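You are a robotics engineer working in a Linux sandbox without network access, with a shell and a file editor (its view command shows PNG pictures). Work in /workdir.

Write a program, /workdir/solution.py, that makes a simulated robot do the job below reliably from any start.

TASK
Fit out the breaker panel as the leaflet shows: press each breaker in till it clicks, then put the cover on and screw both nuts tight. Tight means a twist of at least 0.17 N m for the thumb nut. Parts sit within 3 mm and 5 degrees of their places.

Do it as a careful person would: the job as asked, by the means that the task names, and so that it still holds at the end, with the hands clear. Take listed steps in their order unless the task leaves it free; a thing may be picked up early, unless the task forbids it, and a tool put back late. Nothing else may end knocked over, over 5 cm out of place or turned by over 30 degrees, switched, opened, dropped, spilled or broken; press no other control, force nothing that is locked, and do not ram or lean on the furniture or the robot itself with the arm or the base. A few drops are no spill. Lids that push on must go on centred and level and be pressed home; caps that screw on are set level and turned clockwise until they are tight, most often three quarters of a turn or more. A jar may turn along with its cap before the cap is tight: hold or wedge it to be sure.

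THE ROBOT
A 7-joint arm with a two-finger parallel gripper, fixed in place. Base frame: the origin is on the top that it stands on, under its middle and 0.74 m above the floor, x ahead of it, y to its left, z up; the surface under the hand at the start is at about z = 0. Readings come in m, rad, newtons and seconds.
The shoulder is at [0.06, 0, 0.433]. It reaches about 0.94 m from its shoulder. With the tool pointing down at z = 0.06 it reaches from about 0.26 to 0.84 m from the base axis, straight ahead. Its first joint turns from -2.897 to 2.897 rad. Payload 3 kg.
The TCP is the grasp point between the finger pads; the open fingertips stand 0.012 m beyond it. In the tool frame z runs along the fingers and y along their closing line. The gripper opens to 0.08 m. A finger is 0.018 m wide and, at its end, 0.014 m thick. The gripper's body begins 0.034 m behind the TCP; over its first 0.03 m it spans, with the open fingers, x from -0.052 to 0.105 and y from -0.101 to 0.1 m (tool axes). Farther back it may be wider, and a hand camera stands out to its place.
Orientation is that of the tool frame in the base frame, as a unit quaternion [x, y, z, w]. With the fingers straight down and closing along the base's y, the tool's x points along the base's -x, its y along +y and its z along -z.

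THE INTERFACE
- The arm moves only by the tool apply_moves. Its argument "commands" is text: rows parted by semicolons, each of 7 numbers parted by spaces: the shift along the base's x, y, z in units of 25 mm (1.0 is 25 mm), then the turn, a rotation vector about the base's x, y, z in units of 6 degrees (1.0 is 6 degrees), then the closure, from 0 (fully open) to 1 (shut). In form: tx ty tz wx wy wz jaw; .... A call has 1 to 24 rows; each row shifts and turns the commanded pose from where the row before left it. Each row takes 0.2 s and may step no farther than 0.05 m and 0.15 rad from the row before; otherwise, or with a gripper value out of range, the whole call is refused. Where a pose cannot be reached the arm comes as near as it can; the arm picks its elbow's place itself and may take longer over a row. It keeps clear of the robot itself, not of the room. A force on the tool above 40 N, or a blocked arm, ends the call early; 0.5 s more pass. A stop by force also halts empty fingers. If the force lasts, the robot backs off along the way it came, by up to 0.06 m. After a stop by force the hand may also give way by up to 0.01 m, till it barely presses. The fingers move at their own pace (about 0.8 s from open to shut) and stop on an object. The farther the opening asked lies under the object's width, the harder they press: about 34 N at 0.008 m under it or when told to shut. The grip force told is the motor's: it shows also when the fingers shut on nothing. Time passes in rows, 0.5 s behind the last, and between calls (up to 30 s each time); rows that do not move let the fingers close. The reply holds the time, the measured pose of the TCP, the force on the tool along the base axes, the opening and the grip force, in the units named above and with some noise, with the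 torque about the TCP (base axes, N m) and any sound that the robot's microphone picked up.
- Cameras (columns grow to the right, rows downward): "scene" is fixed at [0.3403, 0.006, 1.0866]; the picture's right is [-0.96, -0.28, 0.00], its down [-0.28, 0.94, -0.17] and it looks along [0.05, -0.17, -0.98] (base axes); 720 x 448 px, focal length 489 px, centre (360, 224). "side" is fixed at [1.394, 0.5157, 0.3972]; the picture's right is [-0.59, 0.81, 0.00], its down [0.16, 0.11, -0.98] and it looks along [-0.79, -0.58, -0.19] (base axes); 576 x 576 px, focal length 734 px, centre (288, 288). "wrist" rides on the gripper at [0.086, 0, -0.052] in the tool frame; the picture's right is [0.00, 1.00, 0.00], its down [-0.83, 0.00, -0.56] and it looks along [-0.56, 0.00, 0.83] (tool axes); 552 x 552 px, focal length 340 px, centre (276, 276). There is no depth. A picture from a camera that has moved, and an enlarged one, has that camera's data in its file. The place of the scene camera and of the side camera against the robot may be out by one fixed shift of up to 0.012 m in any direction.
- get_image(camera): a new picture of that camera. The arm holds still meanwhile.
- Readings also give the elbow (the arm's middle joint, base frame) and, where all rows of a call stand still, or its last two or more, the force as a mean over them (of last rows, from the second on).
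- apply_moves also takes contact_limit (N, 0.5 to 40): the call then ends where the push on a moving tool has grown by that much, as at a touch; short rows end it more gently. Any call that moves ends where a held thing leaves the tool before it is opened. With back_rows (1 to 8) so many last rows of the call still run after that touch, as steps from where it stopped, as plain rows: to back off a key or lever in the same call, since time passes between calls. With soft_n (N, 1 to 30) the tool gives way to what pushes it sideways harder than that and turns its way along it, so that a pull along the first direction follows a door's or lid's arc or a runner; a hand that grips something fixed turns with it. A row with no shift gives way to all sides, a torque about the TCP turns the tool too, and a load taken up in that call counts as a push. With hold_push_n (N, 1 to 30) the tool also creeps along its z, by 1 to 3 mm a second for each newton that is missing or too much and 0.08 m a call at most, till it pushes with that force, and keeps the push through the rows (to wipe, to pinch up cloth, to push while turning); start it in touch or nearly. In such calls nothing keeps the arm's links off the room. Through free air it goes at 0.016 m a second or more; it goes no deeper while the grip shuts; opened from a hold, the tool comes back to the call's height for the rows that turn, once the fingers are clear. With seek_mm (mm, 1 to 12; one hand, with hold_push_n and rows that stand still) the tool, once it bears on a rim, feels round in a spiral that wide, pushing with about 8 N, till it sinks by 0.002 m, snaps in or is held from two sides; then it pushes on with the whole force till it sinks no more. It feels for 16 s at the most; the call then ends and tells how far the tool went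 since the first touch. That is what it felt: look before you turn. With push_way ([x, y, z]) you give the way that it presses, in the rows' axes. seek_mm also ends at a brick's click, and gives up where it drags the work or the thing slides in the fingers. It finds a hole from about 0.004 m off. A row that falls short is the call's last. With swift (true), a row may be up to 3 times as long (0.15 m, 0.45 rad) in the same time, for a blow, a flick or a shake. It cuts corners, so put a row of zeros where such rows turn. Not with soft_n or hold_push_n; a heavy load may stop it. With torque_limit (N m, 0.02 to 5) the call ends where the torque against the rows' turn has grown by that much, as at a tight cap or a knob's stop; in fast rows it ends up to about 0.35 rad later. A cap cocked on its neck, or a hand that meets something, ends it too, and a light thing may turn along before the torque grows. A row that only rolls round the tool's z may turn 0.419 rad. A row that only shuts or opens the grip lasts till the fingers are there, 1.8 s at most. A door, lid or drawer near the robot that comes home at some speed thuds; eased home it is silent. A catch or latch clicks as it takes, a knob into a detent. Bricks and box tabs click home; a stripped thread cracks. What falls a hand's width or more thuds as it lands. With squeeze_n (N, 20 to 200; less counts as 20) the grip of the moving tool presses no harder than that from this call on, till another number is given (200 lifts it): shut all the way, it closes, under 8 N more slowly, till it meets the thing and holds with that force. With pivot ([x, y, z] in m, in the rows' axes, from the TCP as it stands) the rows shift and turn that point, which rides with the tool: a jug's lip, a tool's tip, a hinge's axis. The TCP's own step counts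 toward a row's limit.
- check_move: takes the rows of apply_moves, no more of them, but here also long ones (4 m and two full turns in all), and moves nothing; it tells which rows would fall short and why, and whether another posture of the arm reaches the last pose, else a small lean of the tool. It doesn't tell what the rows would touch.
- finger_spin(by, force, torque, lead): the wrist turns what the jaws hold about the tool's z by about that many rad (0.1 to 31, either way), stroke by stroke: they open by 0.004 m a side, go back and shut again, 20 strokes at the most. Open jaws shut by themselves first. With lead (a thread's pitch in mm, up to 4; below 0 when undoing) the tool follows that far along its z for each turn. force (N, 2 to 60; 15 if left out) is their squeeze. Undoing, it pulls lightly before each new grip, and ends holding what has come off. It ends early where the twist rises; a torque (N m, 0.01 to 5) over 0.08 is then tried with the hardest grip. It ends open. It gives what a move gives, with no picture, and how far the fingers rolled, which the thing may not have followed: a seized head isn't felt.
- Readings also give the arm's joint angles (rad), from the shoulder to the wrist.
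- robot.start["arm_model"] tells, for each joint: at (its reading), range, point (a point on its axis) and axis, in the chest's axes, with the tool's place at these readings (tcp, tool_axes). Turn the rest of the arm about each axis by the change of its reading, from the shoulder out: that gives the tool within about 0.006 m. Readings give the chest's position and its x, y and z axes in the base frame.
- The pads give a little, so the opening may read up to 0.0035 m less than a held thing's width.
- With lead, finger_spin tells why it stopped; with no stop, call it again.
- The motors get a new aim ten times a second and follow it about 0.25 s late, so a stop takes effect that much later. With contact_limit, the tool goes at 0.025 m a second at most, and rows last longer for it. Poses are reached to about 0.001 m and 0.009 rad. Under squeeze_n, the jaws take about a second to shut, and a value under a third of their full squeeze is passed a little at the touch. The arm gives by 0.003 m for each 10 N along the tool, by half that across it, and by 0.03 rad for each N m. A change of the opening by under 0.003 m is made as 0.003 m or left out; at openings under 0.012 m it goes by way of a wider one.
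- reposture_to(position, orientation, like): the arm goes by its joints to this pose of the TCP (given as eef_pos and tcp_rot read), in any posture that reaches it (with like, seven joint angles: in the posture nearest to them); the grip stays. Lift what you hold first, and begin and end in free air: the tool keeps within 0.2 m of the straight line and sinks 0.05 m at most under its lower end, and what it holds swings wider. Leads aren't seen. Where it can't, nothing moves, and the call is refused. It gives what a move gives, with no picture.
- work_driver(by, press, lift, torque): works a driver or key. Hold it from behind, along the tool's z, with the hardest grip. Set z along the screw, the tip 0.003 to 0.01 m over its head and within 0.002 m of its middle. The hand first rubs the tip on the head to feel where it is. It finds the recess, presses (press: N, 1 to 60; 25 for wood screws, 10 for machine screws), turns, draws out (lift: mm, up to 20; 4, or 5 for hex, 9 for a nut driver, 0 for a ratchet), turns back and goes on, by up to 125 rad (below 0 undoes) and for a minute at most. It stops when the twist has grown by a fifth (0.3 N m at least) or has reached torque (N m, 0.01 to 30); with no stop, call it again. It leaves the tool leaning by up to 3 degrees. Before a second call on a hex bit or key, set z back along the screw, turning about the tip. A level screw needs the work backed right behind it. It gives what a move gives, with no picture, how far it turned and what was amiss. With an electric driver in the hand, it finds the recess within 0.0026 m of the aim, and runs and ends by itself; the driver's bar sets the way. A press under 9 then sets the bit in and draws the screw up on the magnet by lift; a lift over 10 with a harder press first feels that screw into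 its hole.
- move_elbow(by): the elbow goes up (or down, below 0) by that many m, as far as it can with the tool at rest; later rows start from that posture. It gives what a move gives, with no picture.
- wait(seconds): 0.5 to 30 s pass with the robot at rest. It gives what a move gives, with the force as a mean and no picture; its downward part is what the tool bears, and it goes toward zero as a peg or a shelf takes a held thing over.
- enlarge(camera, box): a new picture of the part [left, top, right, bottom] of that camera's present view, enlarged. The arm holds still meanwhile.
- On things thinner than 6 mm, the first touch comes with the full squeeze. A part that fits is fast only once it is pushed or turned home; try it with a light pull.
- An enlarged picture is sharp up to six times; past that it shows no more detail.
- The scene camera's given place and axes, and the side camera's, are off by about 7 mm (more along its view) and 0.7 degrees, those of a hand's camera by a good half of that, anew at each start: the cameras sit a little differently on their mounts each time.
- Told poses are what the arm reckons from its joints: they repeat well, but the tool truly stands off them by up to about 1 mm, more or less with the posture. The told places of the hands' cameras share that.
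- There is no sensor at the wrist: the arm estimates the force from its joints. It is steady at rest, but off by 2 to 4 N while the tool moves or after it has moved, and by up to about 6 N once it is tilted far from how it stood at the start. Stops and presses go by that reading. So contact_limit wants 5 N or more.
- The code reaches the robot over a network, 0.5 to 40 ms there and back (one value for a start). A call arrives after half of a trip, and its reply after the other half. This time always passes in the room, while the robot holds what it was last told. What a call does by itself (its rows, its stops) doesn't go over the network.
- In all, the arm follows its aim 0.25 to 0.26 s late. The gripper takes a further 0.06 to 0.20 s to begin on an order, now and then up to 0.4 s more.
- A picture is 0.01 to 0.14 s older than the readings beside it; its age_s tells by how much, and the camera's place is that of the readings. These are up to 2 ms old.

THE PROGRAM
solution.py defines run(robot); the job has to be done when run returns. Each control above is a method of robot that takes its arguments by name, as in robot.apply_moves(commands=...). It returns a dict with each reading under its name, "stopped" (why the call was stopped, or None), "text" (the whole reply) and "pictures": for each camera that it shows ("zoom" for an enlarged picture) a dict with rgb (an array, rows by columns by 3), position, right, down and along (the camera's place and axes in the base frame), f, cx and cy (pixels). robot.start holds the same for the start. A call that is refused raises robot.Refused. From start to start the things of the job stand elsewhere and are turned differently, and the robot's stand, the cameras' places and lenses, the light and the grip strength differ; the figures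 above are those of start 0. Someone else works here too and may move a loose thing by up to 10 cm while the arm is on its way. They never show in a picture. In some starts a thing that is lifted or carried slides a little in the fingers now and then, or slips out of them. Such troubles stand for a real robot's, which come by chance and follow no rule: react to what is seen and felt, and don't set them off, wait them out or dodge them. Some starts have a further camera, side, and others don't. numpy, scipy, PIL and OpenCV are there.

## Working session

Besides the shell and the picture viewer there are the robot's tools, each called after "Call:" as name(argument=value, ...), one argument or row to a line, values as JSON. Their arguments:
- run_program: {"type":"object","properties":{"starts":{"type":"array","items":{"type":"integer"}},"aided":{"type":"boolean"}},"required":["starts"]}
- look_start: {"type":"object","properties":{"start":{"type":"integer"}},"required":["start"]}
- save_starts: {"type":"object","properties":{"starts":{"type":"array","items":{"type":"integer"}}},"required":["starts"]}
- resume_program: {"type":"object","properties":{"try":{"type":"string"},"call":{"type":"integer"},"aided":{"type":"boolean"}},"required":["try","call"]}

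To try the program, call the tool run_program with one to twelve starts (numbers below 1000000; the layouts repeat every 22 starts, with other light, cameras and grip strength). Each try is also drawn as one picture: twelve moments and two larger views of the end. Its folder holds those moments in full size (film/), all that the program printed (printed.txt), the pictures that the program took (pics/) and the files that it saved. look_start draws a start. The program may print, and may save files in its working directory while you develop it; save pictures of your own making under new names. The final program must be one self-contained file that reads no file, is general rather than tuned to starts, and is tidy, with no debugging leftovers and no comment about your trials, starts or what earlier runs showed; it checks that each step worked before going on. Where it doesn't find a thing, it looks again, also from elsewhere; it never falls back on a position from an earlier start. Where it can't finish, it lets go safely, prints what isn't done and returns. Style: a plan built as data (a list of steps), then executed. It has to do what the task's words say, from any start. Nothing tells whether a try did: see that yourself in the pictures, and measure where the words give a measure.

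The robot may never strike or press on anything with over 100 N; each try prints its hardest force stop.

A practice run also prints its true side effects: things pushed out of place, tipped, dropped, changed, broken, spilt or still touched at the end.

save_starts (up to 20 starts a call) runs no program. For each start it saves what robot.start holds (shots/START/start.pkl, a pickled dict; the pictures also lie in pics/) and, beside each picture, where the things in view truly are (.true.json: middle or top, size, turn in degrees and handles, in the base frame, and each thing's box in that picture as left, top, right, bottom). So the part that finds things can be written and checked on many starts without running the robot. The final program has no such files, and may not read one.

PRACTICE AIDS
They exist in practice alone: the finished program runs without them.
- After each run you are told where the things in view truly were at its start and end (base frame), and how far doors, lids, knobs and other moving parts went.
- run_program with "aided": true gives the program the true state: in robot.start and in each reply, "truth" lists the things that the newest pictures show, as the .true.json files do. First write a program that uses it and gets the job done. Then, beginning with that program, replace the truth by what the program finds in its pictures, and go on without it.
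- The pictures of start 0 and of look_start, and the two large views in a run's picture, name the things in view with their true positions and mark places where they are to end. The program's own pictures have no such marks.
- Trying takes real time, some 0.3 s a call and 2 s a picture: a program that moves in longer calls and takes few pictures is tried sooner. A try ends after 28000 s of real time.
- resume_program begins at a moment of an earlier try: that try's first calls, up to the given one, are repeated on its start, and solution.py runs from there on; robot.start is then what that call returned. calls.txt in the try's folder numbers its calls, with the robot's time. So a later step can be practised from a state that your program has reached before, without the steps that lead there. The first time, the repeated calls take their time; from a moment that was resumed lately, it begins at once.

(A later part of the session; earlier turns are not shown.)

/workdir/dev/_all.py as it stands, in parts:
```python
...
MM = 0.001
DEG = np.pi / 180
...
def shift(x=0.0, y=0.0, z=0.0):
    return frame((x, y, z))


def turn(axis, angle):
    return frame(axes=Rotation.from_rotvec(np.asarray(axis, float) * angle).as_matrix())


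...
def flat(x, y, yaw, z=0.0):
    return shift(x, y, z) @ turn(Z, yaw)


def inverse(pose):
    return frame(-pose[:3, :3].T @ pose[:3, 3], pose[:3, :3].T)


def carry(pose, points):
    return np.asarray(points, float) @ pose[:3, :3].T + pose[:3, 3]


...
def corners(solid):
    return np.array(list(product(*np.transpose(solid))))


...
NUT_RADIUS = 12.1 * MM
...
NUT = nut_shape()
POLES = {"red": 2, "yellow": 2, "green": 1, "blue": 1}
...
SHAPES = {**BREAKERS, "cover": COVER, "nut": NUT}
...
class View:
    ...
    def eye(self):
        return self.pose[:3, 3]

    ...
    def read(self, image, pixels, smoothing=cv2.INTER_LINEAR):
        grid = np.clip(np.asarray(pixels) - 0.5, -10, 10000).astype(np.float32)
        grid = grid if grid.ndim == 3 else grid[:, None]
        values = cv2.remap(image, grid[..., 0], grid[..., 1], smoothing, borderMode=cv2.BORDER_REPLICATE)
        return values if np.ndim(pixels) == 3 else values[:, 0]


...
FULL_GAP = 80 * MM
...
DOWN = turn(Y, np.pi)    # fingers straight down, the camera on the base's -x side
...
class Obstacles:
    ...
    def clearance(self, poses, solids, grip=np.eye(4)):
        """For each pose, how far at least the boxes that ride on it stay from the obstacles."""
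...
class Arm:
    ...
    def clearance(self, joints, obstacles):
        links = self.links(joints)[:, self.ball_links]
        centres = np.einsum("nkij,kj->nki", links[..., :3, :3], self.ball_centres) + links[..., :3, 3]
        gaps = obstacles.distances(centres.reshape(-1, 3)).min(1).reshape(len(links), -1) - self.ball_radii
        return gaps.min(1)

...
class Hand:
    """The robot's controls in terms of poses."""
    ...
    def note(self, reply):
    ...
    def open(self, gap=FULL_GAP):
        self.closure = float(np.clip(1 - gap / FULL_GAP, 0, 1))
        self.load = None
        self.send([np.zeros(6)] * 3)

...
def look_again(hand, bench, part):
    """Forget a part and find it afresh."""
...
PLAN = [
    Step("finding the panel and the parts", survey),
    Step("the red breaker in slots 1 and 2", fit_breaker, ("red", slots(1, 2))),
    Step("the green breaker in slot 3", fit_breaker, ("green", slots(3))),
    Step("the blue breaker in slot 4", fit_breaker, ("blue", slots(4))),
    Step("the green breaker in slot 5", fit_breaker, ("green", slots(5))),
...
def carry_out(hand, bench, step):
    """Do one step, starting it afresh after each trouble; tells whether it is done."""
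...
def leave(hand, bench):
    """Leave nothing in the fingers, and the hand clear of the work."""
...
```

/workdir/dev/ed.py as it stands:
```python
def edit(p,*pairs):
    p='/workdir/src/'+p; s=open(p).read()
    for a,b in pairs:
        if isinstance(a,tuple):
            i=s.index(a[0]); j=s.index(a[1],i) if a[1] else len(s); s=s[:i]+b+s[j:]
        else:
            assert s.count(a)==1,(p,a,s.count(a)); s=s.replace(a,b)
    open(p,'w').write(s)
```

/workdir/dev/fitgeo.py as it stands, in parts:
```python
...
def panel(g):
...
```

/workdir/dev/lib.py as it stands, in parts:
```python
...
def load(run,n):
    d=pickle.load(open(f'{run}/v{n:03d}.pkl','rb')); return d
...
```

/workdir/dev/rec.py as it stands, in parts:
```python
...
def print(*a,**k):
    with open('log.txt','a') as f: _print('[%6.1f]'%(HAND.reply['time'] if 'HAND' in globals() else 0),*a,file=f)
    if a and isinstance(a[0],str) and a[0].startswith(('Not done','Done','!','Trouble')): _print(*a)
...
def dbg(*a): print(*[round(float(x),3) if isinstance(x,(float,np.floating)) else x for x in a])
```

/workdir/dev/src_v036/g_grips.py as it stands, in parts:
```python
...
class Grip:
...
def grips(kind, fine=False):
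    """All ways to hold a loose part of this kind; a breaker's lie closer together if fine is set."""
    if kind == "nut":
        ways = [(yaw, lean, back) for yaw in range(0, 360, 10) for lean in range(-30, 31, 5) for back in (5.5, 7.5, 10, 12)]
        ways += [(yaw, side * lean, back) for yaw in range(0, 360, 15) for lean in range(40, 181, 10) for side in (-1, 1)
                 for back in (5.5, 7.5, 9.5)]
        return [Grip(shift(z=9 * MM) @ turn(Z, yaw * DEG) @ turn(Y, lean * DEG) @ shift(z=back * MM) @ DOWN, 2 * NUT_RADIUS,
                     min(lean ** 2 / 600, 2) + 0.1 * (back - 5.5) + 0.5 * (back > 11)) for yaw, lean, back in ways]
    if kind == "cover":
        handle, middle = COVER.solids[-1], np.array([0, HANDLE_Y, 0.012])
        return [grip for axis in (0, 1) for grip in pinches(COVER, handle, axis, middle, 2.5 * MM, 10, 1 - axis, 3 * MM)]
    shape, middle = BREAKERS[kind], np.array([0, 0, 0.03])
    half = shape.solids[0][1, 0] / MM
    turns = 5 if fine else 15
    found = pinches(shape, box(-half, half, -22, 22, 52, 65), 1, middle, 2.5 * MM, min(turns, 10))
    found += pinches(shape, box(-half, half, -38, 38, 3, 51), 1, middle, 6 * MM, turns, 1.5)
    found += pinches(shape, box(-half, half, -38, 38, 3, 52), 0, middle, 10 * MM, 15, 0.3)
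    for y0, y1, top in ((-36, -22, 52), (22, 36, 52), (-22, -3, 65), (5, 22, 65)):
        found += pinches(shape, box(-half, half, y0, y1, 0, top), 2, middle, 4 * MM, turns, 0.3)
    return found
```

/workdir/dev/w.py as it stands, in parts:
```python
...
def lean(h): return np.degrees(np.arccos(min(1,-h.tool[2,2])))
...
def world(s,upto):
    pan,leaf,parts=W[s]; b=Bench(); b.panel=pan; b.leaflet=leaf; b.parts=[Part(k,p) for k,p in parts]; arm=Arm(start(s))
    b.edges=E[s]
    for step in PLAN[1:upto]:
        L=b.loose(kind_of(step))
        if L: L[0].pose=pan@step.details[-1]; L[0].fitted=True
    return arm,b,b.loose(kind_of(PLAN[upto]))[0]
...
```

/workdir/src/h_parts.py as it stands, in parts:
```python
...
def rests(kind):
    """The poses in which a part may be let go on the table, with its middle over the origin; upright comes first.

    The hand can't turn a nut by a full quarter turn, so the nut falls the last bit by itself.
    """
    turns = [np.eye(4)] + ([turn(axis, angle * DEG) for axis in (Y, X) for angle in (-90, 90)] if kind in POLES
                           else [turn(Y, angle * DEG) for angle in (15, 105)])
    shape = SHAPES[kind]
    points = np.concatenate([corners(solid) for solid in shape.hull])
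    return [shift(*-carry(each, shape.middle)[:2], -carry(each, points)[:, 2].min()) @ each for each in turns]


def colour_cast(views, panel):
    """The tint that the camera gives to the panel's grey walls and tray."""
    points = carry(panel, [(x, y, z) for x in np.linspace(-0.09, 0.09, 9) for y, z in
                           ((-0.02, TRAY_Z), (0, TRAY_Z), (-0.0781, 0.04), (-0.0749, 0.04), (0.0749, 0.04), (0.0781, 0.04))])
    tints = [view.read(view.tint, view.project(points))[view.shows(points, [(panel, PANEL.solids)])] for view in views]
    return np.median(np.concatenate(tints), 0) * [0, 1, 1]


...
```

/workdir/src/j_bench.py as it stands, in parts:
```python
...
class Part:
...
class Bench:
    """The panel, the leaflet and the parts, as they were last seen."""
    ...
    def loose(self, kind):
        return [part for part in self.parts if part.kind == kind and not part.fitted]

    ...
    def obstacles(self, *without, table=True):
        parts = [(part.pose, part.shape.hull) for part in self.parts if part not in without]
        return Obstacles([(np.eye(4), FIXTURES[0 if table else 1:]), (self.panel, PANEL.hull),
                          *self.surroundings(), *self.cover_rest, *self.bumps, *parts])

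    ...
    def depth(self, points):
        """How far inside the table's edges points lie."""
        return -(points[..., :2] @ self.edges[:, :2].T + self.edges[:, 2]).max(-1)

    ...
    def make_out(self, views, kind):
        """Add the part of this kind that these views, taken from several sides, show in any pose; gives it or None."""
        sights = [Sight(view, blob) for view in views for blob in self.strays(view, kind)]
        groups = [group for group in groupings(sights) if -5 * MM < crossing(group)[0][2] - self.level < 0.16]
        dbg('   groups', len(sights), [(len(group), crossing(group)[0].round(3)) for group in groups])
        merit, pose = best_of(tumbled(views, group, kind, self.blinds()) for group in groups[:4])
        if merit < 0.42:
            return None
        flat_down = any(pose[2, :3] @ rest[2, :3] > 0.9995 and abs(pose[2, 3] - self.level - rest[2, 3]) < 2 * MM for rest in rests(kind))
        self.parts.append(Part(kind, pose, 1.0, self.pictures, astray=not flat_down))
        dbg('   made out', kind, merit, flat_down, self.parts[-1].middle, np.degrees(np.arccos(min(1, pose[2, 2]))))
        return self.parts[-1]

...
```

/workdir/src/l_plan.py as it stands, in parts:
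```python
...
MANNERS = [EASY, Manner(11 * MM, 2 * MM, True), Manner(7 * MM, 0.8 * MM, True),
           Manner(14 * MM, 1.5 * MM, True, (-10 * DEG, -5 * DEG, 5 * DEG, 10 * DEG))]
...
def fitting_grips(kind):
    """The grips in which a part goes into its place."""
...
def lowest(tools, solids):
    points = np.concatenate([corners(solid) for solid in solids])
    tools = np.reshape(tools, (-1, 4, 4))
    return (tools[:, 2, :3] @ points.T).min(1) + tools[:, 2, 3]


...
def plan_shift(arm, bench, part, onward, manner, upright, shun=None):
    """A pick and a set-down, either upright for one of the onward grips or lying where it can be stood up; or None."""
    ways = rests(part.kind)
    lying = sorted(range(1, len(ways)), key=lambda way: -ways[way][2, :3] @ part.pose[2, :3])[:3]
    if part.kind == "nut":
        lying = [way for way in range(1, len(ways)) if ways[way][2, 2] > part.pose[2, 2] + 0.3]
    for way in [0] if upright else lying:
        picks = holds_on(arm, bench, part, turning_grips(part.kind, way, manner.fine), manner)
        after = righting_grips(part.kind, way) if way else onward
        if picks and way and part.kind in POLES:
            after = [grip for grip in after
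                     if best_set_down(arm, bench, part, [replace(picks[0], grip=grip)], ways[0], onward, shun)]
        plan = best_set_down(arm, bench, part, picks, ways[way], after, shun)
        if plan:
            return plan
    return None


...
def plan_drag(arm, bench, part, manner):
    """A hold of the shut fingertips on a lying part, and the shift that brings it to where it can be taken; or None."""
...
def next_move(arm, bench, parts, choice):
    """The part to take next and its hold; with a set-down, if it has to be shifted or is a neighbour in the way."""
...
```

Call:
run_program(
  starts=[0,1,7,14],
)

```text
start 0: the program ran to its end; ended at 563 s after 347 calls; force stops 0; side effects: none; picture: runs/037_start0/film.png
truly, at the start (base frame, m): panel cover middle [0.116, -0.302, 0.03], turned 111.0 degrees; red double breaker middle [0.435, -0.098, 0.025], turned 114.0 degrees; green breaker middle [0.465, -0.404, 0.037], turned -79.0 degrees; blue breaker middle [0.68, -0.471, 0.012], turned 77.0 degrees; green breaker middle [0.687, -0.188, 0.012], turned 42.0 degrees; yellow double breaker middle [0.567, -0.052, 0.025], turned 170.0 degrees; blue breaker middle [0.32, -0.094, 0.012], turned -50.0 degrees; thumb nut middle [0.583, -0.321, 0.007], turned 131.0 degrees; thumb nut middle [0.593, -0.146, 0.007], turned 66.0 degrees; cover rest middle [0.116, -0.302, 0.009], turned -159.0 degrees; blue knob middle [-0.065, -0.365, 0.019], turned 0.0 degrees; blue cartridge middle [-0.065, -0.275, 0.027], turned -110.0 degrees; panel leaflet middle [0.382, -0.565, 0.133], turned 179.0 degrees; red knob middle [-0.15, -0.365, 0.019], turned 0.0 degrees; red cartridge middle [-0.14, -0.275, 0.027], turned -160.0 degrees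; bonnet nut middle [-0.065, -0.19, 0.006], turned 0.0 degrees
truly, at the end (base frame, m): panel cover middle [0.116, -0.302, 0.03], turned 111.0 degrees; red double breaker middle [0.435, -0.098, 0.025], turned 114.0 degrees; green breaker middle [0.456, 0.05, 0.037], turned -80.0 degrees; blue breaker middle [0.531, -0.206, 0.012], turned 66.0 degrees; green breaker middle [0.687, -0.188, 0.012], turned 42.0 degrees; yellow double breaker middle [0.567, -0.052, 0.025], turned 170.0 degrees; blue breaker middle [0.32, -0.094, 0.012], turned -50.0 degrees; thumb nut middle [0.586, -0.35, 0.013], turned -54.0 degrees; thumb nut middle [0.593, -0.146, 0.007], turned 66.0 degrees; panel leaflet middle [0.382, -0.565, 0.133], turned 179.0 degrees; ridge cap middle [0.824, -0.45, 0.013], turned -90.0 degrees; chimney roof middle [0.894, -0.45, 0.018], turned -90.0 degrees; yard sign middle [0.824, -0.615, 0.018], turned -168.0 degrees; model tree middle [0.896, -0.615, 0.038], turned 180.0 degrees
Trouble with invert: the nut part offers no grip within reach.
Trouble with invert: the nut part offers no grip within reach.
Trouble with invert: the nut part offers no grip within reach.
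Trouble with invert: the nut part offers no grip within reach.
Trouble with right: the nut part offers no grip within reach.
Trouble with right: the nut part offers no grip within reach.
Trouble with right: the nut part offers no grip within reach.
Trouble with right: the nut part offers no grip within reach.

start 1: the program ran to its end; ended at 384 s after 212 calls; force stops 0; side effects: none; picture: runs/037_start1/film.png
truly, at the start (base frame, m): panel cover middle [0.379, 0.111, 0.03], turned 117.0 degrees; red double breaker middle [0.811, 0.402, 0.025], turned 83.0 degrees; green breaker middle [0.74, 0.162, 0.012], turned -41.0 degrees; blue breaker middle [0.455, 0.379, 0.012], turned 126.0 degrees; green breaker middle [0.531, 0.291, 0.037], turned -67.0 degrees; yellow double breaker middle [0.736, 0.327, 0.025], turned -126.0 degrees; blue breaker middle [0.644, 0.524, 0.012], turned 65.0 degrees; thumb nut middle [0.67, 0.302, 0.007], turned -161.0 degrees; thumb nut middle [0.629, 0.388, 0.007], turned -148.0 degrees; cover rest middle [0.379, 0.111, 0.009], turned -153.0 degrees; bonnet nut middle [0.23, -0.039, 0.006], turned 45.0 degrees
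truly, at the end (base frame, m): panel cover middle [0.379, 0.111, 0.03], turned 117.0 degrees; red double breaker middle [0.811, 0.402, 0.025], turned 83.0 degrees; green breaker middle [0.74, 0.162, 0.012], turned -41.0 degrees; blue breaker middle [0.455, 0.379, 0.012], turned 126.0 degrees; green breaker middle [0.471, 0.265, 0.037], turned -60.0 degrees; yellow double breaker middle [0.281, 0.351, 0.025], turned -134.0 degrees; blue breaker middle [0.644, 0.524, 0.012], turned 65.0 degrees; thumb nut middle [0.546, 0.467, 0.007], turned -123.0 degrees; thumb nut middle [0.629, 0.388, 0.007], turned -148.0 degrees; cover rest middle [0.379, 0.111, 0.009], turned -153.0 degrees
Trouble with invert: the nut part offers no grip within reach.
Trouble with invert: the nut part offers no grip within reach.
Trouble with invert: the nut part offers no grip within reach.
Trouble with invert: the nut part offers no grip within reach.
Trouble with right: the nut part offers no grip within reach.

start 7: the program ran to its end; ended at 725 s after 425 calls; force stops 1, the hardest at 40 N; side effects: none; picture: runs/037_start7/film.png
truly, at the start (base frame, m): panel cover middle [0.194, -0.267, 0.03], turned 96.0 degrees; red double breaker middle [0.644, -0.015, 0.025], turned 3.0 degrees; green breaker middle [0.396, -0.046, 0.012], turned 117.0 degrees; blue breaker middle [0.697, -0.145, 0.012], turned 68.0 degrees; green breaker middle [0.502, -0.021, 0.012], turned 108.0 degrees; yellow double breaker middle [0.623, -0.344, 0.025], turned 22.0 degrees; blue breaker middle [0.731, -0.355, 0.012], turned -174.0 degrees; thumb nut middle [0.583, -0.174, 0.007], turned 80.0 degrees; thumb nut middle [0.595, -0.238, 0.007], turned 141.0 degrees
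truly, at the end (base frame, m): panel cover middle [0.194, -0.267, 0.03], turned 96.0 degrees; red double breaker middle [0.701, 0.039, 0.037], turned 101.0 degrees; green breaker middle [0.396, -0.046, 0.012], turned 117.0 degrees; blue breaker middle [0.551, 0.1, 0.012], turned 67.0 degrees; green breaker middle [0.491, 0.009, 0.037], turned -60.0 degrees; yellow double breaker middle [0.623, -0.344, 0.025], turned 22.0 degrees; blue breaker middle [0.731, -0.355, 0.012], turned -174.0 degrees; thumb nut middle [0.608, -0.123, 0.013], turned -30.0 degrees; thumb nut middle [0.595, -0.238, 0.007], turned 141.0 degrees; ridge cap middle [0.874, -0.4, 0.013], turned -90.0 degrees; panel leaflet middle [0.391, -0.514, 0.133], turned -179.0 degrees
Trouble with invert: the red part has fallen.
Trouble with invert: the nut part offers no grip within reach.
Trouble with invert: the nut part offers no grip within reach.
Trouble with invert: the nut part offers no grip within reach.
Trouble with right: the nut part offers no grip within reach.
Trouble with right: the nut part offers no grip within reach.
Trouble with right: the nut part offers no grip within reach.
Trouble with right: the nut part offers no grip within reach.

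start 14: the program ran to its end; ended at 425 s after 276 calls; force stops 0; side effects: none; picture: runs/037_start14/film.png
truly, at the start (base frame, m): panel cover middle [0.076, -0.274, 0.03], turned 92.0 degrees; red double breaker middle [0.648, -0.15, 0.025], turned 130.0 degrees; green breaker middle [0.59, -0.296, 0.012], turned 62.0 degrees; blue breaker middle [0.482, -0.224, 0.037], turned -179.0 degrees; green breaker middle [0.676, -0.297, 0.012], turned -149.0 degrees; yellow double breaker middle [0.275, -0.117, 0.025], turned -92.0 degrees; blue breaker middle [0.627, -0.43, 0.012], turned 26.0 degrees; thumb nut middle [0.507, -0.347, 0.007], turned -109.0 degrees; thumb nut middle [0.366, -0.429, 0.007], turned -51.0 degrees; panel leaflet middle [0.312, -0.567, 0.133], turned -179.0 degrees; cover rest middle [0.076, -0.274, 0.009], turned -178.0 degrees; blue knob middle [-0.065, -0.365, 0.019], turned 0.0 degrees; blue cartridge middle [-0.065, -0.275, 0.027], turned -110.0 degrees
truly, at the end (base frame, m): panel cover middle [0.076, -0.274, 0.03], turned 92.0 degrees; red double breaker middle [0.648, -0.15, 0.025], turned 130.0 degrees; green breaker middle [0.501, -0.056, 0.037], turned 140.0 degrees; blue breaker middle [0.53, -0.16, 0.037], turned -180.0 degrees; green breaker middle [0.38, 0.036, 0.037], turned -20.0 degrees; yellow double breaker middle [0.275, -0.117, 0.025], turned -92.0 degrees; blue breaker middle [0.65, 0.035, 0.012], turned 27.0 degrees; thumb nut middle [0.557, -0.362, 0.013], turned 111.0 degrees; thumb nut middle [0.366, -0.429, 0.007], turned -51.0 degrees; panel leaflet middle [0.312, -0.567, 0.133], turned -179.0 degrees; ridge cap middle [0.824, -0.45, 0.013], turned -90.0 degrees;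 chimney roof middle [0.894, -0.45, 0.018], turned -90.0 degrees; yard sign middle [0.824, -0.615, 0.018], turned -168.0 degrees; model tree middle [0.896, -0.615, 0.038], turned 180.0 degrees
Trouble with invert: the nut part offers no grip within reach.
Trouble with invert: the nut part offers no grip within reach.
Trouble with invert: the nut part offers no grip within reach.
Trouble with invert: the nut part offers no grip within reach.
Trouble with right: the nut part offers no grip within reach.
Trouble with right: the nut part offers no grip within reach.
Trouble with right: the nut part offers no grip within reach.
Trouble with right: the nut part offers no grip within reach.
```

```bash
cd /workdir && for s in 0 14 1; do echo == $s; grep -v "in hand\|shut\|hover\|groups\|grips for\|collar\|tumbled\|STOPPED" runs/037_start$s/log.txt | cut -c1-170 | head -24; done
```

```text
== 0
[  10.7] far look 0.971 [-1.28 -7.74  4.59  0.12  0.16  0.31]
[  55.4] calibrated 9 [ 1.39  2.3   5.44  0.1  -0.09  0.3 ] [ 350.63 -294.81   -0.04    0.21    0.   -179.98]
[  55.4] missing []
[  55.4] pick green w 0.025 lean 14.908 cost 1.244 play 0.014 roll 0.0 at [ 0.4663 -0.4044  0.0354] 
[ 102.2]   put [-0.0546  0.2561 -0.1721] [-1.3  1.2  0.9]
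[ 106.4]   stands v 22 True 0.855 [-0.24  0.12 -0.46  0.01 -0.01 -0.1 ]
[ 106.4] drag nut [ 0.5837 -0.3213  0.0107] [ 0.0665 -0.0276  0.    ] lean 0.0
[ 119.3]   touched [ 0.0289 -0.1513 -3.7188] [-0.8 -0.6  2.5]
[ 127.7]   dragged [-1.7904 -1.9981 -3.8188] [-2.4  2.5  5.9]
[ 143.7]    made out nut 0.907 False [ 0.6471 -0.3498  0.0101] 179.999
[ 143.7] pick blue w 0.044 lean 7.02 cost 3.63 play 0.014 roll 0.087 at [ 0.6804 -0.4712  0.011 ] 
[ 191.2]   put [ 0.4251 -0.531  -0.5446] [-1.6  0.6  3.8]
[ 195.4]   stands v 33 True 0.805 [-0.55  0.32 -0.01 -0.49 -0.03  0.03]
[ 195.4] pick nut w 0.024 lean 30.002 cost 2.829 play 0.014 roll 0.0 at [ 0.6466 -0.3492  0.0101] astray
[ 226.8]    made out nut 0.902 False [ 0.647  -0.3498  0.0105] 179.999
[ 226.8] drag nut [ 0.647  -0.3498  0.0105] [-0.0443  0.0184  0.    ] lean 0.0
[ 246.9]   touched [ 0.0695  0.2971 -3.431 ] [ 0.1 -0.5  0.8]
[ 252.9]   dragged [ 3.9157 -0.7717 -3.531 ] [ 3.2 -1.7  8.6]
[ 267.7]    made out nut 0.9 False [ 0.6063 -0.3323  0.0099] 180.0
[ 267.7] pick nut w 0.024 lean 30.0 cost 2.819 play 0.014 roll 0.0 at [ 0.6063 -0.3323  0.0099] astray
[ 293.1]   slid? 0.467 0.623 [ 5.77  0.08  0.98 -0.22 12.06  0.12]
[ 307.0]   put [ 0.2962 -0.2225  1.4209] [0.7 0.  1.9]
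[ 321.6]    made out nut 0.906 False [ 0.5834 -0.3657  0.0109] 179.999
[ 321.6] pick nut w 0.024 lean 30.0 cost 3.962 play 0.011 roll 0.0 at [ 0.5834 -0.3657  0.0109] astray
== 14
[  10.4] far look 0.982 [13.88  2.65  0.11 -0.01  0.01 -0.65]
[  56.2] calibrated 10 [-1.36 -0.25 -0.57 -0.08 -0.11 -0.04] [ 349.51 -294.67    0.99    0.1     0.08  180.  ]
[  56.2] missing []
[  56.2] pick green w 0.076 lean 30.111 cost 3.839 play 0.014 roll 0.0 at [ 0.5892 -0.2961  0.0122] 
[ 101.3]   put [-0.0527 -0.2552 -1.1513] [ 0.2 -1.  -1.5]
[ 105.2]   stands v 23 True 0.808 [-0.39  0.21 -1.78  0.03  0.03  0.57]
[ 105.2] pick blue w 0.025 lean 0.158 cost 1.104 play 0.014 roll 0.0 at [ 0.481  -0.225   0.0357] 
[ 124.0]   lift [0.035 0.    0.05 ]
[ 126.4]   slid? 0.74 0.835 [ 0.83 -0.16 -1.49  0.   -1.38  0.02]
[ 136.4]   put [ 0.1843  0.1755 -0.7866] [1.3 0.5 2.4]
[ 140.9]   stands v 27 True 0.626 [ 0.18 -0.15 -0.87  0.05 -0.01  0.23]
[ 140.9] pick blue w 0.065 lean 15.0 cost 0.993 play 0.014 roll 0.0 at [ 0.627  -0.43    0.0126] 
[ 185.7]   put [-0.1478 -0.2358 -0.6602] [ 1.2 -0.6  1. ]
[ 189.8]   stands v 31 True 0.877 [-0.35  0.17 -0.15 -0.06 -0.02 -0.  ]
[ 189.8] Trouble with invert: the nut part offers no grip within reach.
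[ 207.5]    made out nut 0.826 False [ 0.5065 -0.3462  0.011 ] 179.998
[ 207.5] pick nut w 0.024 lean 29.999 cost 3.472 play 0.014 roll 0.0 at [ 0.5065 -0.3462  0.011 ] astray
[ 248.5]   put [ 0.5851  0.1838 -0.5948] [-0.6  0.4  2.3]
[ 263.9]    made out nut 0.877 False [ 0.5604 -0.3603  0.012 ] 91.021
[ 263.9] pick green w 0.044 lean 30.057 cost 2.343 play 0.014 roll 0.0 at [ 0.676  -0.2961  0.0119] 
[ 285.9]   lift [-0.035  0.     0.05 ]
[ 311.1]   put [ 0.204  -0.1636 -0.4819] [-0.9 -0.2  0.1]
[ 315.3]   stands v 52 True 0.69 [-0.27 -0.04 -1.13 -0.01  0.08  0.09]
[ 315.3] Trouble with invert: the nut part offers no grip within reach.
== 1
[  10.5] far look 0.926 [ 6.55 13.63 -7.7   0.08  0.11  0.3 ]
[  64.0] calibrated 8 [ 2.43 -2.67 -8.9   0.07 -0.28 -0.16] [ 598.05  180.57    0.06    0.19   -0.21 -135.04]
[  64.0] missing []
[  64.0] pick yellow w 0.065 lean 0.074 cost 1.048 play 0.014 roll 0.0 at [0.7362 0.3272 0.0243] 
[ 119.4]   put [-0.1304  0.4019 -0.2461] [-0.5 -0.8 -1.9]
[ 123.5]   stands v 22 True 0.652 [-1.15  0.3  -0.79  0.04  0.01  0.01]
[ 123.5] pick green w 0.025 lean 0.381 cost 1.072 play 0.014 roll 0.0 at [0.5309 0.2917 0.0373] 
[ 153.7]   put [ 0.3656 -0.3462 -0.962 ] [ 0.1 -0.9  2.7]
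[ 157.9]   stands v 26 True 0.653 [ 0.53  0.35 -1.03 -0.02 -0.   -0.23]
[ 157.9] Trouble with invert: the nut part offers no grip within reach.
[ 180.4]    made out nut 0.796 False [0.6705 0.3032 0.0092] 179.999
[ 180.4] Trouble with invert: the nut part offers no grip within reach.
[ 202.5]    made out nut 0.893 False [0.6704 0.3024 0.0109] 179.999
[ 202.5] Trouble with invert: the nut part offers no grip within reach.
[ 230.5]    made out nut 0.842 False [0.6707 0.3028 0.0096] 179.999
[ 230.5] Trouble with invert: the nut part offers no grip within reach.
[ 230.5] PHASE 1 False
[ 230.5] Trouble with right: the nut part offers no grip within reach.
[ 250.5]    made out nut 0.899 True [0.6705 0.3032 0.0059] 0.001
[ 250.5] pick nut w 0.024 lean 10.0 cost 2.39 play 0.014 roll 0.0 at [0.6705 0.3032 0.0059] 
[ 292.0]    made out nut 0.866 True [0.6708 0.3027 0.0055] 0.0
[ 292.0] pick nut w 0.024 lean 15.0 cost 2.426 play 0.014 roll 0.0 at [0.6708 0.3027 0.0055] 
[ 320.8]   lift [0.   0.   0.08]
[ 336.9]   put [ 0.7295  0.518  -1.4297] [-0.1 -1.3  2.6]
```

```bash
cd /workdir && ls dev; cat dev/build.py; cat dev/rec.py 2>/dev/null | head -60; grep -n "132[0-9]\.\|133[0-3]\." runs/036_start14/calls.txt
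```

```text
_all.py
build.py
cal.pkl
e1.py
e10.py
e11.py
e12.py
e2.py
e3.py
e4.py
e5.py
e6.py
e7.py
e8.py
e9.py
ed.py
edge0.py
edges.pkl
exlib.py
exp2.py
fitgeo.py
fitgeo2.py
fitgeo3.py
lib.py
mkworlds.py
mont.py
mount0.npy
panels.pkl
rec.py
resume.py
rows.pkl
src_v021
src_v025
src_v028
src_v029
src_v033
src_v036
stuck
sumlog.py
surveys.pkl
t.py
t_19.py
t_21.py
t_any.py
t_arm.py
t_body.py
t_box.py
t_cal.py
t_cg.py
t_col.py
t_collar.py
t_collar2.py
t_collar3.py
t_conf.py
t_cov.py
t_det.py
t_drops.py
t_hand.py
t_leaf.py
t_leaf2.py
t_nb.py
t_nut.py
t_nut2.py
t_panel.py
t_ped.py
t_plan.py
t_rand.py
t_route.py
t_seat.py
t_show.py
t_slides.py
t_table.py
t_things.py
tri.py
w.py
worlds.pkl
x_common.py
import sys,glob,re
src=''.join(open(f).read() for f in sorted(glob.glob('/workdir/src/*.py')))
if len(sys.argv)>1:
    src+='\n\n'+open('/workdir/dev/rec.py').read()
    for f in sys.argv[1:]:
        if f!='rec': src+='\n\n'+open(f).read()
else:
    src=''.join(l for l in src.splitlines(True) if not l.lstrip().startswith('dbg('))
open('/workdir/solution.py','w').write(src.rstrip()+'\n')
compile(src,'solution.py','exec')
import pickle, time
np.set_printoptions(precision=4,suppress=True,linewidth=200)
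_view=Hand.view
_count=[0]
def _rec_view(self,picture):
    v=_view(self,picture)
    _count[0]+=1; v.number=_count[0]
    pickle.dump(dict(picture=dict(picture),pose=self.pose,gap=self.gap,bias=self.bias,mount=self.mount,cast=self.cast,joints=self.joints,truth=getattr(self,'_truth',None),load=self.load and (self.load.pose,self.load.part.kind,self.load.taken.grip.width),bench=getattr(self,'_bench',None) and (self._bench.panel,self._bench.leaflet,[(p.kind,p.pose,p.fitted) for p in self._bench.parts])),open('v%03d.pkl'%_count[0],'wb'))
    return v
Hand.view=_rec_view
class _Spy:
    def __init__(s,robot,hand): s._r=robot; s._h=hand
    def __getattr__(s,n):
        a=getattr(s._r,n)
        if n in('start','Refused'): return a
        def f(**k):
            r=a(**k)
            if 'truth' in r and n in('get_image','enlarge'): s._h._truth=r['truth']
            t=r.get('text','')
            extra=[l for l in t.split('\n') if not l.startswith(('time:','eef_pos','tcp_rot','ft_force','moment','finger_gap','gripper_force','joint angles','elbow','chest','joints allow','mean force','stops so far')) and l.strip()]
            if n not in('get_image','enlarge','check_move') and (extra or r.get('stopped')): print('   [%s t=%.1f]'%(n,r.get('time',0)),' | '.join(extra),'STOPPED' if r.get('stopped') else '',r.get('ft_force'))
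            return r
        return f
_init=Hand.__init__
def _rec_init(self,robot):
    _init(self,robot); self.robot=_Spy(robot,self); globals()['HAND']=self
Hand.__init__=_rec_init
_binit=Bench.__init__
def _rec_binit(self):
    _binit(self)
    if 'HAND' in globals(): HAND._bench=self
Bench.__init__=_rec_binit
_print=print
def print(*a,**k):
    with open('log.txt','a') as f: _print('[%6.1f]'%(HAND.reply['time'] if 'HAND' in globals() else 0),*a,file=f)
    if a and isinstance(a[0],str) and a[0].startswith(('Not done','Done','!','Trouble')): _print(*a)
def mm(p): return (np.r_[p[:3,3]*1000,rotation_vector(p[:3,:3])/DEG]).round(2)
def dbg(*a): print(*[round(float(x),3) if isinstance(x,(float,np.floating)) else x for x in a])
847:847 1321.2 s apply_moves
848:848 1322.7 s apply_moves
849:849 1324.9 s apply_moves
850:850 1324.9 s get_image
851:851 1326.4 s reposture_to
852:852 1327.2 s reposture_to
853:853 1328.0 s reposture_to
854:854 1329.5 s apply_moves
855:855 1331.6 s apply_moves
856:856 1332.9 s apply_moves
```

```bash
cd /workdir && cat dev/resume.py; cat > /tmp/e3.py <<'E'
exec(open('dev/ed.py').read())
edit('h_parts.py',
(("    The hand can't turn a nut by a full quarter turn","def colour_cast"),'''    Near the table the hand can't turn a nut by a full quarter turn, so the nut falls the last bit by itself.
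    """
    if kind in POLES:
        turns = [(np.eye(4), 0)] + [(turn(axis, angle * DEG), 0) for axis in (Y, X) for angle in (-90, 90)]
    else:
        turns = [(turn(Y, angle * DEG), fall * MM) for angle, fall in ((0, 0), (25, 0), (30, 9), (30, 18), (105, 0), (100, 9), (100, 18))]
    shape = SHAPES[kind]
    points = np.concatenate([corners(solid) for solid in shape.hull])
    return [shift(*-carry(each, shape.middle)[:2], fall - carry(each, points)[:, 2].min()) @ each for each, fall in turns]


'''))
E
python3 /tmp/e3.py; cat > dev/t_nut3.py <<'E'
exec(open('dev/w.py').read())
rng=np.random.default_rng(int(sys.argv[1])); res={}
for trial in range(int(sys.argv[2])):
    s=int(rng.choice(sorted(W))); arm,b,nut=world(s,8)
    for tilt in (180,90):
        for _ in range(100):
            p=b.panel@flat(rng.uniform(-.3,.12),rng.uniform(-.3,.05),rng.uniform(0,6.28))@shift(z=.014 if tilt==180 else .0121)@turn(Y,tilt*DEG)
            if b.obstacles(nut,table=False).clearance(p,NUT.hull)[0]>0.003 and b.depth(p[:3,3])>.03: break
        nut.pose=p; nut.astray=True; t=time.time()
        choice=fitting_grips('nut'); m=next_move(arm,b,[nut],choice); out=None
        if m and m[0] is nut: out='pick %d put %d tilt %d z %d'%(lean(m[1]),lean(m[2]),np.degrees(np.arccos(m[2].pose[2,2])),1000*lowest(m[2].pose,NUT.hull)[0])
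        elif m: out='other'
        else: out='drag' if any(plan_drag(arm,b,nut,x) for x in MANNERS[:3]) else 'NONE'
        print(s,tilt,carry(inverse(b.panel),p[:3,3])[:2],out,round(time.time()-t,1),flush=True)
E
python3 dev/t_nut3.py 1 14
```

```text
import glob as _glob
def resumed(robot,run,s,n=None):
    class R:
        start=pickle.load(open(f'/workdir/shots/{s}/start.pkl','rb'))
        def __getattr__(self,k): return getattr(robot,k)
    hand=Hand(R()); F=sorted(_glob.glob(f'/workdir/runs/{run}/v*.pkl')); d=pickle.load(open(F[-1 if n is None else n-1],'rb'))
    hand.mount=d['mount']; hand.bias=d['bias']; hand.note(robot.wait(seconds=0.5)); hand.closure=1-hand.gap/FULL_GAP
    b=Bench(); b.panel=d['bench'][0]; b.leaflet=d['bench'][1]; b.parts=[Part(k,p,fitted=f) for k,p,f in d['bench'][2]]
    for p in b.parts:
        if p.kind in POLES and abs(p.pose[2,3]-b.level-TRAY_Z)<.002 and np.abs(carry(inverse(b.panel),p.pose[:3,3]))[1]<.003: p.fitted=True
    V=[]
    for f in F[:4]:
        x=pickle.load(open(f,'rb')); v=View(x['picture']); v.pose=x['bias']@v.told@d['mount']; V.append(v)
    b.cast=colour_cast(V,b.panel)
    for f in F[:24]:
        x=pickle.load(open(f,'rb'))
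        if x['bench']: b.footing+=[p[:2,3] for k,p,_ in x['bench'][2]]
    b.footing+=list(carry(b.panel,corners(PANEL.hull[4]))[:,:2])
    return hand,b
10 180 [ 0.099 -0.25 ] NONE 9.8
10 90 [-0.128 -0.108] other 15.9
11 180 [ 0.016 -0.112] NONE 2.3
11 90 [-0.244 -0.159] pick 29 put 34 tilt 25 z 1 3.6
11 180 [-0.073 -0.203] NONE 3.6
11 90 [ 0.107 -0.119] NONE 2.9
5 180 [ 0.085 -0.286] NONE 3.8
5 90 [-0.107 -0.278] pick 50 put 14 tilt 24 z 1 2.8
16 180 [-0.051 -0.209] NONE 3.6
16 90 [-0.086 -0.121] pick 40 put 25 tilt 24 z 0 2.6
18 180 [-0.238 -0.013] NONE 4.3
18 90 [ 0.031 -0.233] other 17.4
7 180 [-0.266 -0.001] other 18.9
7 90 [ 0.068 -0.135] drag 5.9
4 180 [-0.297 -0.074] NONE 4.3
4 90 [ 0.051 -0.201] pick 29 put 29 tilt 29 z 10 3.8
15 180 [-0.052 -0.291] NONE 4.8
15 90 [-0.023 -0.214] pick 39 put 25 tilt 24 z 1 2.4
14 180 [-0.211 -0.009] NONE 3.1
14 90 [ 0.047 -0.242] pick 40 put 25 tilt 24 z 0 2.7
16 180 [-0.01  -0.237] NONE 3.6
16 90 [-0.298 -0.208] pick 0 put 59 tilt 29 z 9 2.4
6 180 [-0.256 -0.078] NONE 5.6
6 90 [-0.156 -0.11 ] pick 0 put 59 tilt 29 z 9 3.2
16 180 [-0.198 -0.21 ] NONE 4.6
16 90 [-0.192 -0.033] pick 50 put 14 tilt 25 z 0 1.9
21 180 [-0.246 -0.168] NONE 4.0
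21 90 [-0.021 -0.14 ] other 18.5
```

```bash
cd /workdir && cat > /tmp/e4.py <<'E'
exec(open('dev/ed.py').read())
edit('g_grips.py',
(("        ways = [(yaw, lean, back) for yaw in range(0, 360, 10)","    if kind == \"cover\":\n        handle"),'''        leans = [side * lean for lean in (*range(5, 31, 5), *range(40, 150, 10), *range(150, 181, 5)) for side in (-1, 1)]
        return [Grip(shift(z=9 * MM) @ turn(Z, yaw * DEG) @ turn(Y, lean * DEG) @ shift(z=back * MM) @ DOWN, 2 * NUT_RADIUS,
                     min(lean ** 2 / 600, 2) + 0.1 * (back - 5.5) + 0.5 * (back > 11))
                for yaw, lean, back in product(range(0, 360, 10), [0, *leans], (5.5, 7.5, 10, 12))]
'''))
E
python3 /tmp/e4.py; python3 dev/t_nut3.py 1 14
```

```text
10 180 [ 0.099 -0.25 ] pick 15 put 65 tilt 100 z 18 7.3
10 90 [-0.128 -0.108] other 19.9
11 180 [ 0.016 -0.112] NONE 5.6
11 90 [-0.244 -0.159] pick 29 put 34 tilt 25 z 1 4.4
11 180 [-0.073 -0.203] drag 5.5
11 90 [ 0.107 -0.119] NONE 7.9
5 180 [ 0.085 -0.286] pick 25 put 50 tilt 105 z 1 5.0
5 90 [-0.107 -0.278] pick 50 put 14 tilt 24 z 1 4.3
16 180 [-0.051 -0.209] pick 20 put 54 tilt 105 z 0 2.7
16 90 [-0.086 -0.121] pick 40 put 25 tilt 24 z 0 3.2
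18 180 [-0.238 -0.013] pick 19 put 54 tilt 105 z 0 3.2
18 90 [ 0.031 -0.233] other 20.2
7 180 [-0.266 -0.001] pick 20 put 54 tilt 105 z 0 4.4
7 90 [ 0.068 -0.135] drag 8.1
4 180 [-0.297 -0.074] pick 14 put 65 tilt 100 z 19 4.0
4 90 [ 0.051 -0.201] pick 29 put 29 tilt 29 z 10 4.4
15 180 [-0.052 -0.291] pick 24 put 50 tilt 105 z 1 3.9
15 90 [-0.023 -0.214] pick 39 put 25 tilt 24 z 1 3.2
14 180 [-0.211 -0.009] drag 5.4
14 90 [ 0.047 -0.242] pick 40 put 25 tilt 24 z 0 4.2
16 180 [-0.01  -0.237] pick 19 put 54 tilt 105 z 0 3.7
16 90 [-0.298 -0.208] pick 0 put 59 tilt 29 z 9 3.4
6 180 [-0.256 -0.078] pick 19 put 54 tilt 105 z 0 4.2
6 90 [-0.156 -0.11 ] pick 9 put 60 tilt 30 z 9 3.2
16 180 [-0.198 -0.21 ] pick 20 put 54 tilt 105 z 0 3.1
16 90 [-0.192 -0.033] pick 50 put 14 tilt 25 z 0 4.1
21 180 [-0.246 -0.168] pick 20 put 54 tilt 105 z 1 3.0
21 90 [-0.021 -0.14 ] pick 14 put 50 tilt 30 z 10 3.1
```

```bash
cd /workdir && cat > /tmp/e5.py <<'E'
exec(open('dev/ed.py').read())
edit('h_parts.py',
("""        turns = [(turn(Y, angle * DEG), fall * MM) for angle, fall in ((0, 0), (25, 0), (30, 9), (30, 18), (105, 0), (100, 9), (100, 18))]
""","""        ways = (0, 0), (25, 0), (30, 9), (30, 18), (105, 0), (100, 9), (100, 18), (180, 0)
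        turns = [(turn(Y, angle * DEG), fall * MM) for angle, fall in ways]
"""))
edit('j_bench.py',
("""        flat_down = any(pose[2, :3] @ rest[2, :3] > 0.9995 and abs(pose[2, 3] - self.level - rest[2, 3]) < 2 * MM for rest in rests(kind))
""","""        flat_down = any(pose[2, :3] @ rest[2, :3] > 0.9995 and abs(pose[2, 3] - self.level - rest[2, 3]) < 2 * MM
                        for rest in rests(kind)[:None if kind in POLES else 1])
"""))
edit('l_plan.py',
("""        lying = [way for way in range(1, len(ways)) if ways[way][2, 2] > part.pose[2, 2] + 0.3]
""","""        lying = [way for way in range(1, len(ways) - 1) if ways[way][2, 2] > part.pose[2, 2] + 0.3] + [len(ways) - 1]
"""))
E
python3 /tmp/e5.py; python3 dev/t_nut3.py 2 16 | awk '{print}' | grep -v "pick .* tilt \(2[0-9]\|30\|10[0-9]\) "
cat > dev/resume.py <<'E'
import glob as _glob
def resumed(robot,run,s,n):
    class R:
        start=pickle.load(open(f'/workdir/shots/{s}/start.pkl','rb'))
        def __getattr__(self,k): return getattr(robot,k)
    hand=Hand(R()); d=pickle.load(open(f'/workdir/runs/{run}/v{n:03d}.pkl','rb'))
    hand.mount=d['mount']; hand.bias=d['bias']; hand.cast=d['cast']; hand.note(robot.wait(seconds=0.5)); hand.closure=1-hand.gap/FULL_GAP
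    b=Bench(); b.panel=d['bench'][0]; b.leaflet=d['bench'][1]; b.parts=[Part(k,p,1.0,fitted=f) for k,p,f in d['bench'][2]]
    b.edges=pickle.load(open('/workdir/dev/edges.pkl','rb'))[s%22]
    return hand,b
E
cat > dev/e13.py <<'E'
ATTEMPTS=4
def run(robot):
    hand,bench=resumed(robot,'036_start14',14,157)
    nut=min(bench.loose('nut'),key=lambda p:np.linalg.norm(p.middle-hand.pose[:3,3]))
    look_again(hand,bench,nut)
    dbg('Done',carry_out(hand,bench,PLAN[8]))
    leave(hand,bench)
E
python3 dev/build.py dev/resume.py dev/e13.py; grep -n "v 15[5-9]" runs/036_start14/log.txt | cut -c1-100
```

```text
18 180 [-0.175 -0.015] pick 10 put 9 tilt 180 z 0 11.4
20 180 [-0.013 -0.163] pick 0 put 0 tilt 179 z 0 6.6
11 180 [-0.158 -0.117] pick 0 put 0 tilt 180 z 1 7.1
14 180 [ 0.022 -0.157] pick 0 put 0 tilt 180 z 0 6.6
2 180 [ 0.105 -0.221] pick 19 put 20 tilt 180 z 0 5.7
12 180 [-0.282  0.009] pick 5 put 4 tilt 180 z 0 6.8
290:[1313.3]   stands v 155 True 0.812 [-0.2 -0.7 -0.1  0.   0.   0. ]
292:[1316.4]   hover v 156 True 0.896 [-0.33  0.21  0.07 -0.    0.   -0.  ]
294:[1324.9]   in hand v 157 1.0 62 [ 0.44 -0.13  0.18 -0.26 -0.19 -0.01] gap 0.024 [ 0.8 -1.  -1.2]
```

Call:
resume_program(
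  try="036_start14",
  call=856,
  aided=true,
)

```text
start 14: the program ran to its end; ended at 1653 s after 89 calls; force stops 0; side effects: none; picture: runs/038_start14/film.png
truly, at the start (base frame, m): panel cover middle [0.076, -0.274, 0.03], turned 92.0 degrees; red double breaker middle [0.648, -0.15, 0.025], turned 130.0 degrees; green breaker middle [0.59, -0.296, 0.012], turned 62.0 degrees; blue breaker middle [0.482, -0.224, 0.037], turned -179.0 degrees; green breaker middle [0.676, -0.297, 0.012], turned -149.0 degrees; yellow double breaker middle [0.275, -0.117, 0.025], turned -92.0 degrees; blue breaker middle [0.627, -0.43, 0.012], turned 26.0 degrees; thumb nut middle [0.507, -0.347, 0.007], turned -109.0 degrees; thumb nut middle [0.366, -0.429, 0.007], turned -51.0 degrees; panel leaflet middle [0.312, -0.567, 0.133], turned -179.0 degrees; cover rest middle [0.076, -0.274, 0.009], turned -178.0 degrees; blue knob middle [-0.065, -0.365, 0.019], turned 0.0 degrees; blue cartridge middle [-0.065, -0.275, 0.027], turned -110.0 degrees
truly, at the end (base frame, m): 
Done True
```

```bash
cd /workdir; grep -v "groups\|grips for\|tumbled\|STOPPED" runs/038_start14/log.txt | cut -c1-190 | head -60
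```

```text
[1347.5]     collar 117.386 169.38
[1347.5]    made out nut 0.767 False [ 0.4984 -0.0628  0.0079] 179.997
[1347.5] pick nut w 0.024 lean 5.003 cost 1.29 play 0.014 roll 0.0 at [ 0.365  -0.4283  0.0077] 
[1373.9]     collar 19.712 6.032
[1373.9]   hover v 8 True 0.876 [ 0.67  0.19 -0.02 -0.01  0.    0.  ]
[1382.0]   shut 0.024 37.9 [ 0.2 -0.6 -1.2] [-0.03  1.36 -0.07 -0.06 -0.11  0.31]
[1384.2]   in hand v 9 0.943 63 [ 0.09 -0.01  0.16  0.18  0.26  0.02] gap 0.024 [ 0.8 -0.5  0.2]
[1405.4]   in hand v 10 0.995 62 [-0.17 -0.06  0.16  0.03  0.41 -0.  ] gap 0.023 [ 0.3 -0.9 -0.6]
[1412.5]   put [ 0.215   0.5157 -0.1447] [0.1 0.4 0.1]
[1416.6]   stands v 11 True 0.827 [-0.02  0.41 -0.   -0.    0.    0.  ]
[1416.6] pick nut w 0.024 lean 0.001 cost 0.285 play 0.014 roll 0.0 at [ 0.3344 -0.0692  0.0082] 
[1428.3]     collar 19.974 6.743
[1428.3]   hover v 12 True 0.877 [-0.07 -0.65  0.04 -0.   -0.   -0.  ]
[1435.0]   shut 0.024 38.2 [0.7 0.  0.5] [0.23 0.33 1.   0.16 0.17 0.16]
[1437.2]   in hand v 13 0.95 70 [-0.64 -0.14 -0.72  0.01 -0.05  0.01] gap 0.024 [ 0.2 -0.9 -0.4]
[1445.5]   in hand v 14 0.943 70 [-0.09  0.04  0.06 -0.02 -0.14  0.  ] gap 0.024 [ 0.5 -0.5 -0.5]
[1445.5]   panel 0.752 12 [-0.07 -0.04  0.01 -0.   -0.   -0.  ]
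[1447.1]   in hand v 15 0.929 70 [-0.01 -0.01  0.01 -0.03 -0.06  0.  ] gap 0.024 [ 1.2  0.4 -1.6]
[1447.1]   panel 0.917 12 [-0.24  0.04  0.04 -0.    0.   -0.  ]
[1451.4]   nut touch 6.294 [-0.6 -0.3  1. ] [-0.48  0.11 -6.3   0.03 -0.17  0.02]
[1451.4]    [finger_spin t=1498.7] fingers rolled: 12.008 | strokes: 5  [0.6, -0.1, 0.0]
[1498.7]   nut at 16 0.942 [-0.16  0.22  4.82 -0.02  0.03  0.  ]
[1499.7]    [finger_spin t=1554.2] fingers rolled: 12.008 | strokes: 5  [0.9, -0.6, 0.2]
[1554.2]   nut at 17 0.894 [-0.1  -0.24  3.    0.    0.01 -0.  ]
[1555.2]    [finger_spin t=1609.7] fingers rolled: 12.008 | strokes: 5  [-0.6, -1.5, -0.2]
[1609.7]   nut at 18 0.896 [-0.   -0.38  1.27  0.01 -0.   -0.  ]
[1625.2]   nut at 19 0.948 [ 0.12  0.39  0.88  0.    0.04 -0.  ]
[1651.9] after nut v 20 0.917 48 [ 0.22 -0.18  0.21  0.    0.    0.  ] exact 0.938 [ 0.04 -0.09 -0.07  0.    0.   -0.  ]
[1651.9] Done True
```

View /workdir/runs/038_start14/film.png

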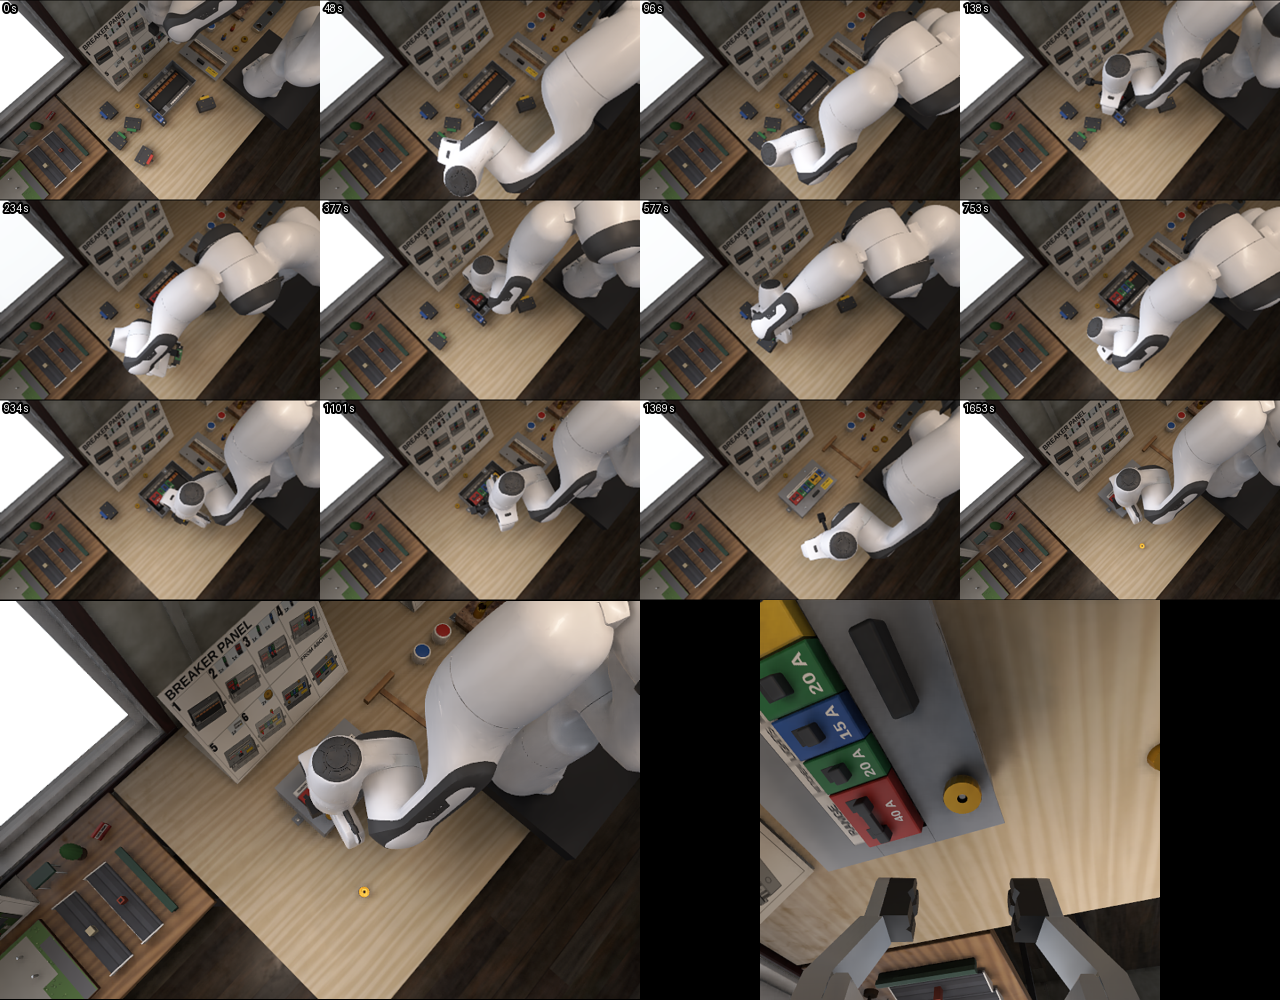

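```bash
cd /workdir && cat > dev/e13.py <<'E'
ATTEMPTS=4
def run(robot):
    hand,bench=resumed(robot,'036_start14',14,157)
    nuts=sorted(bench.loose('nut'),key=lambda p:np.linalg.norm(p.middle-hand.pose[:3,3]))
    nuts[1].fitted=True
    look_again(hand,bench,nuts[0])
    dbg('Done',carry_out(hand,bench,PLAN[8]))
    leave(hand,bench)
E
python3 dev/build.py dev/resume.py dev/e13.py
```

```text
(no output)
```

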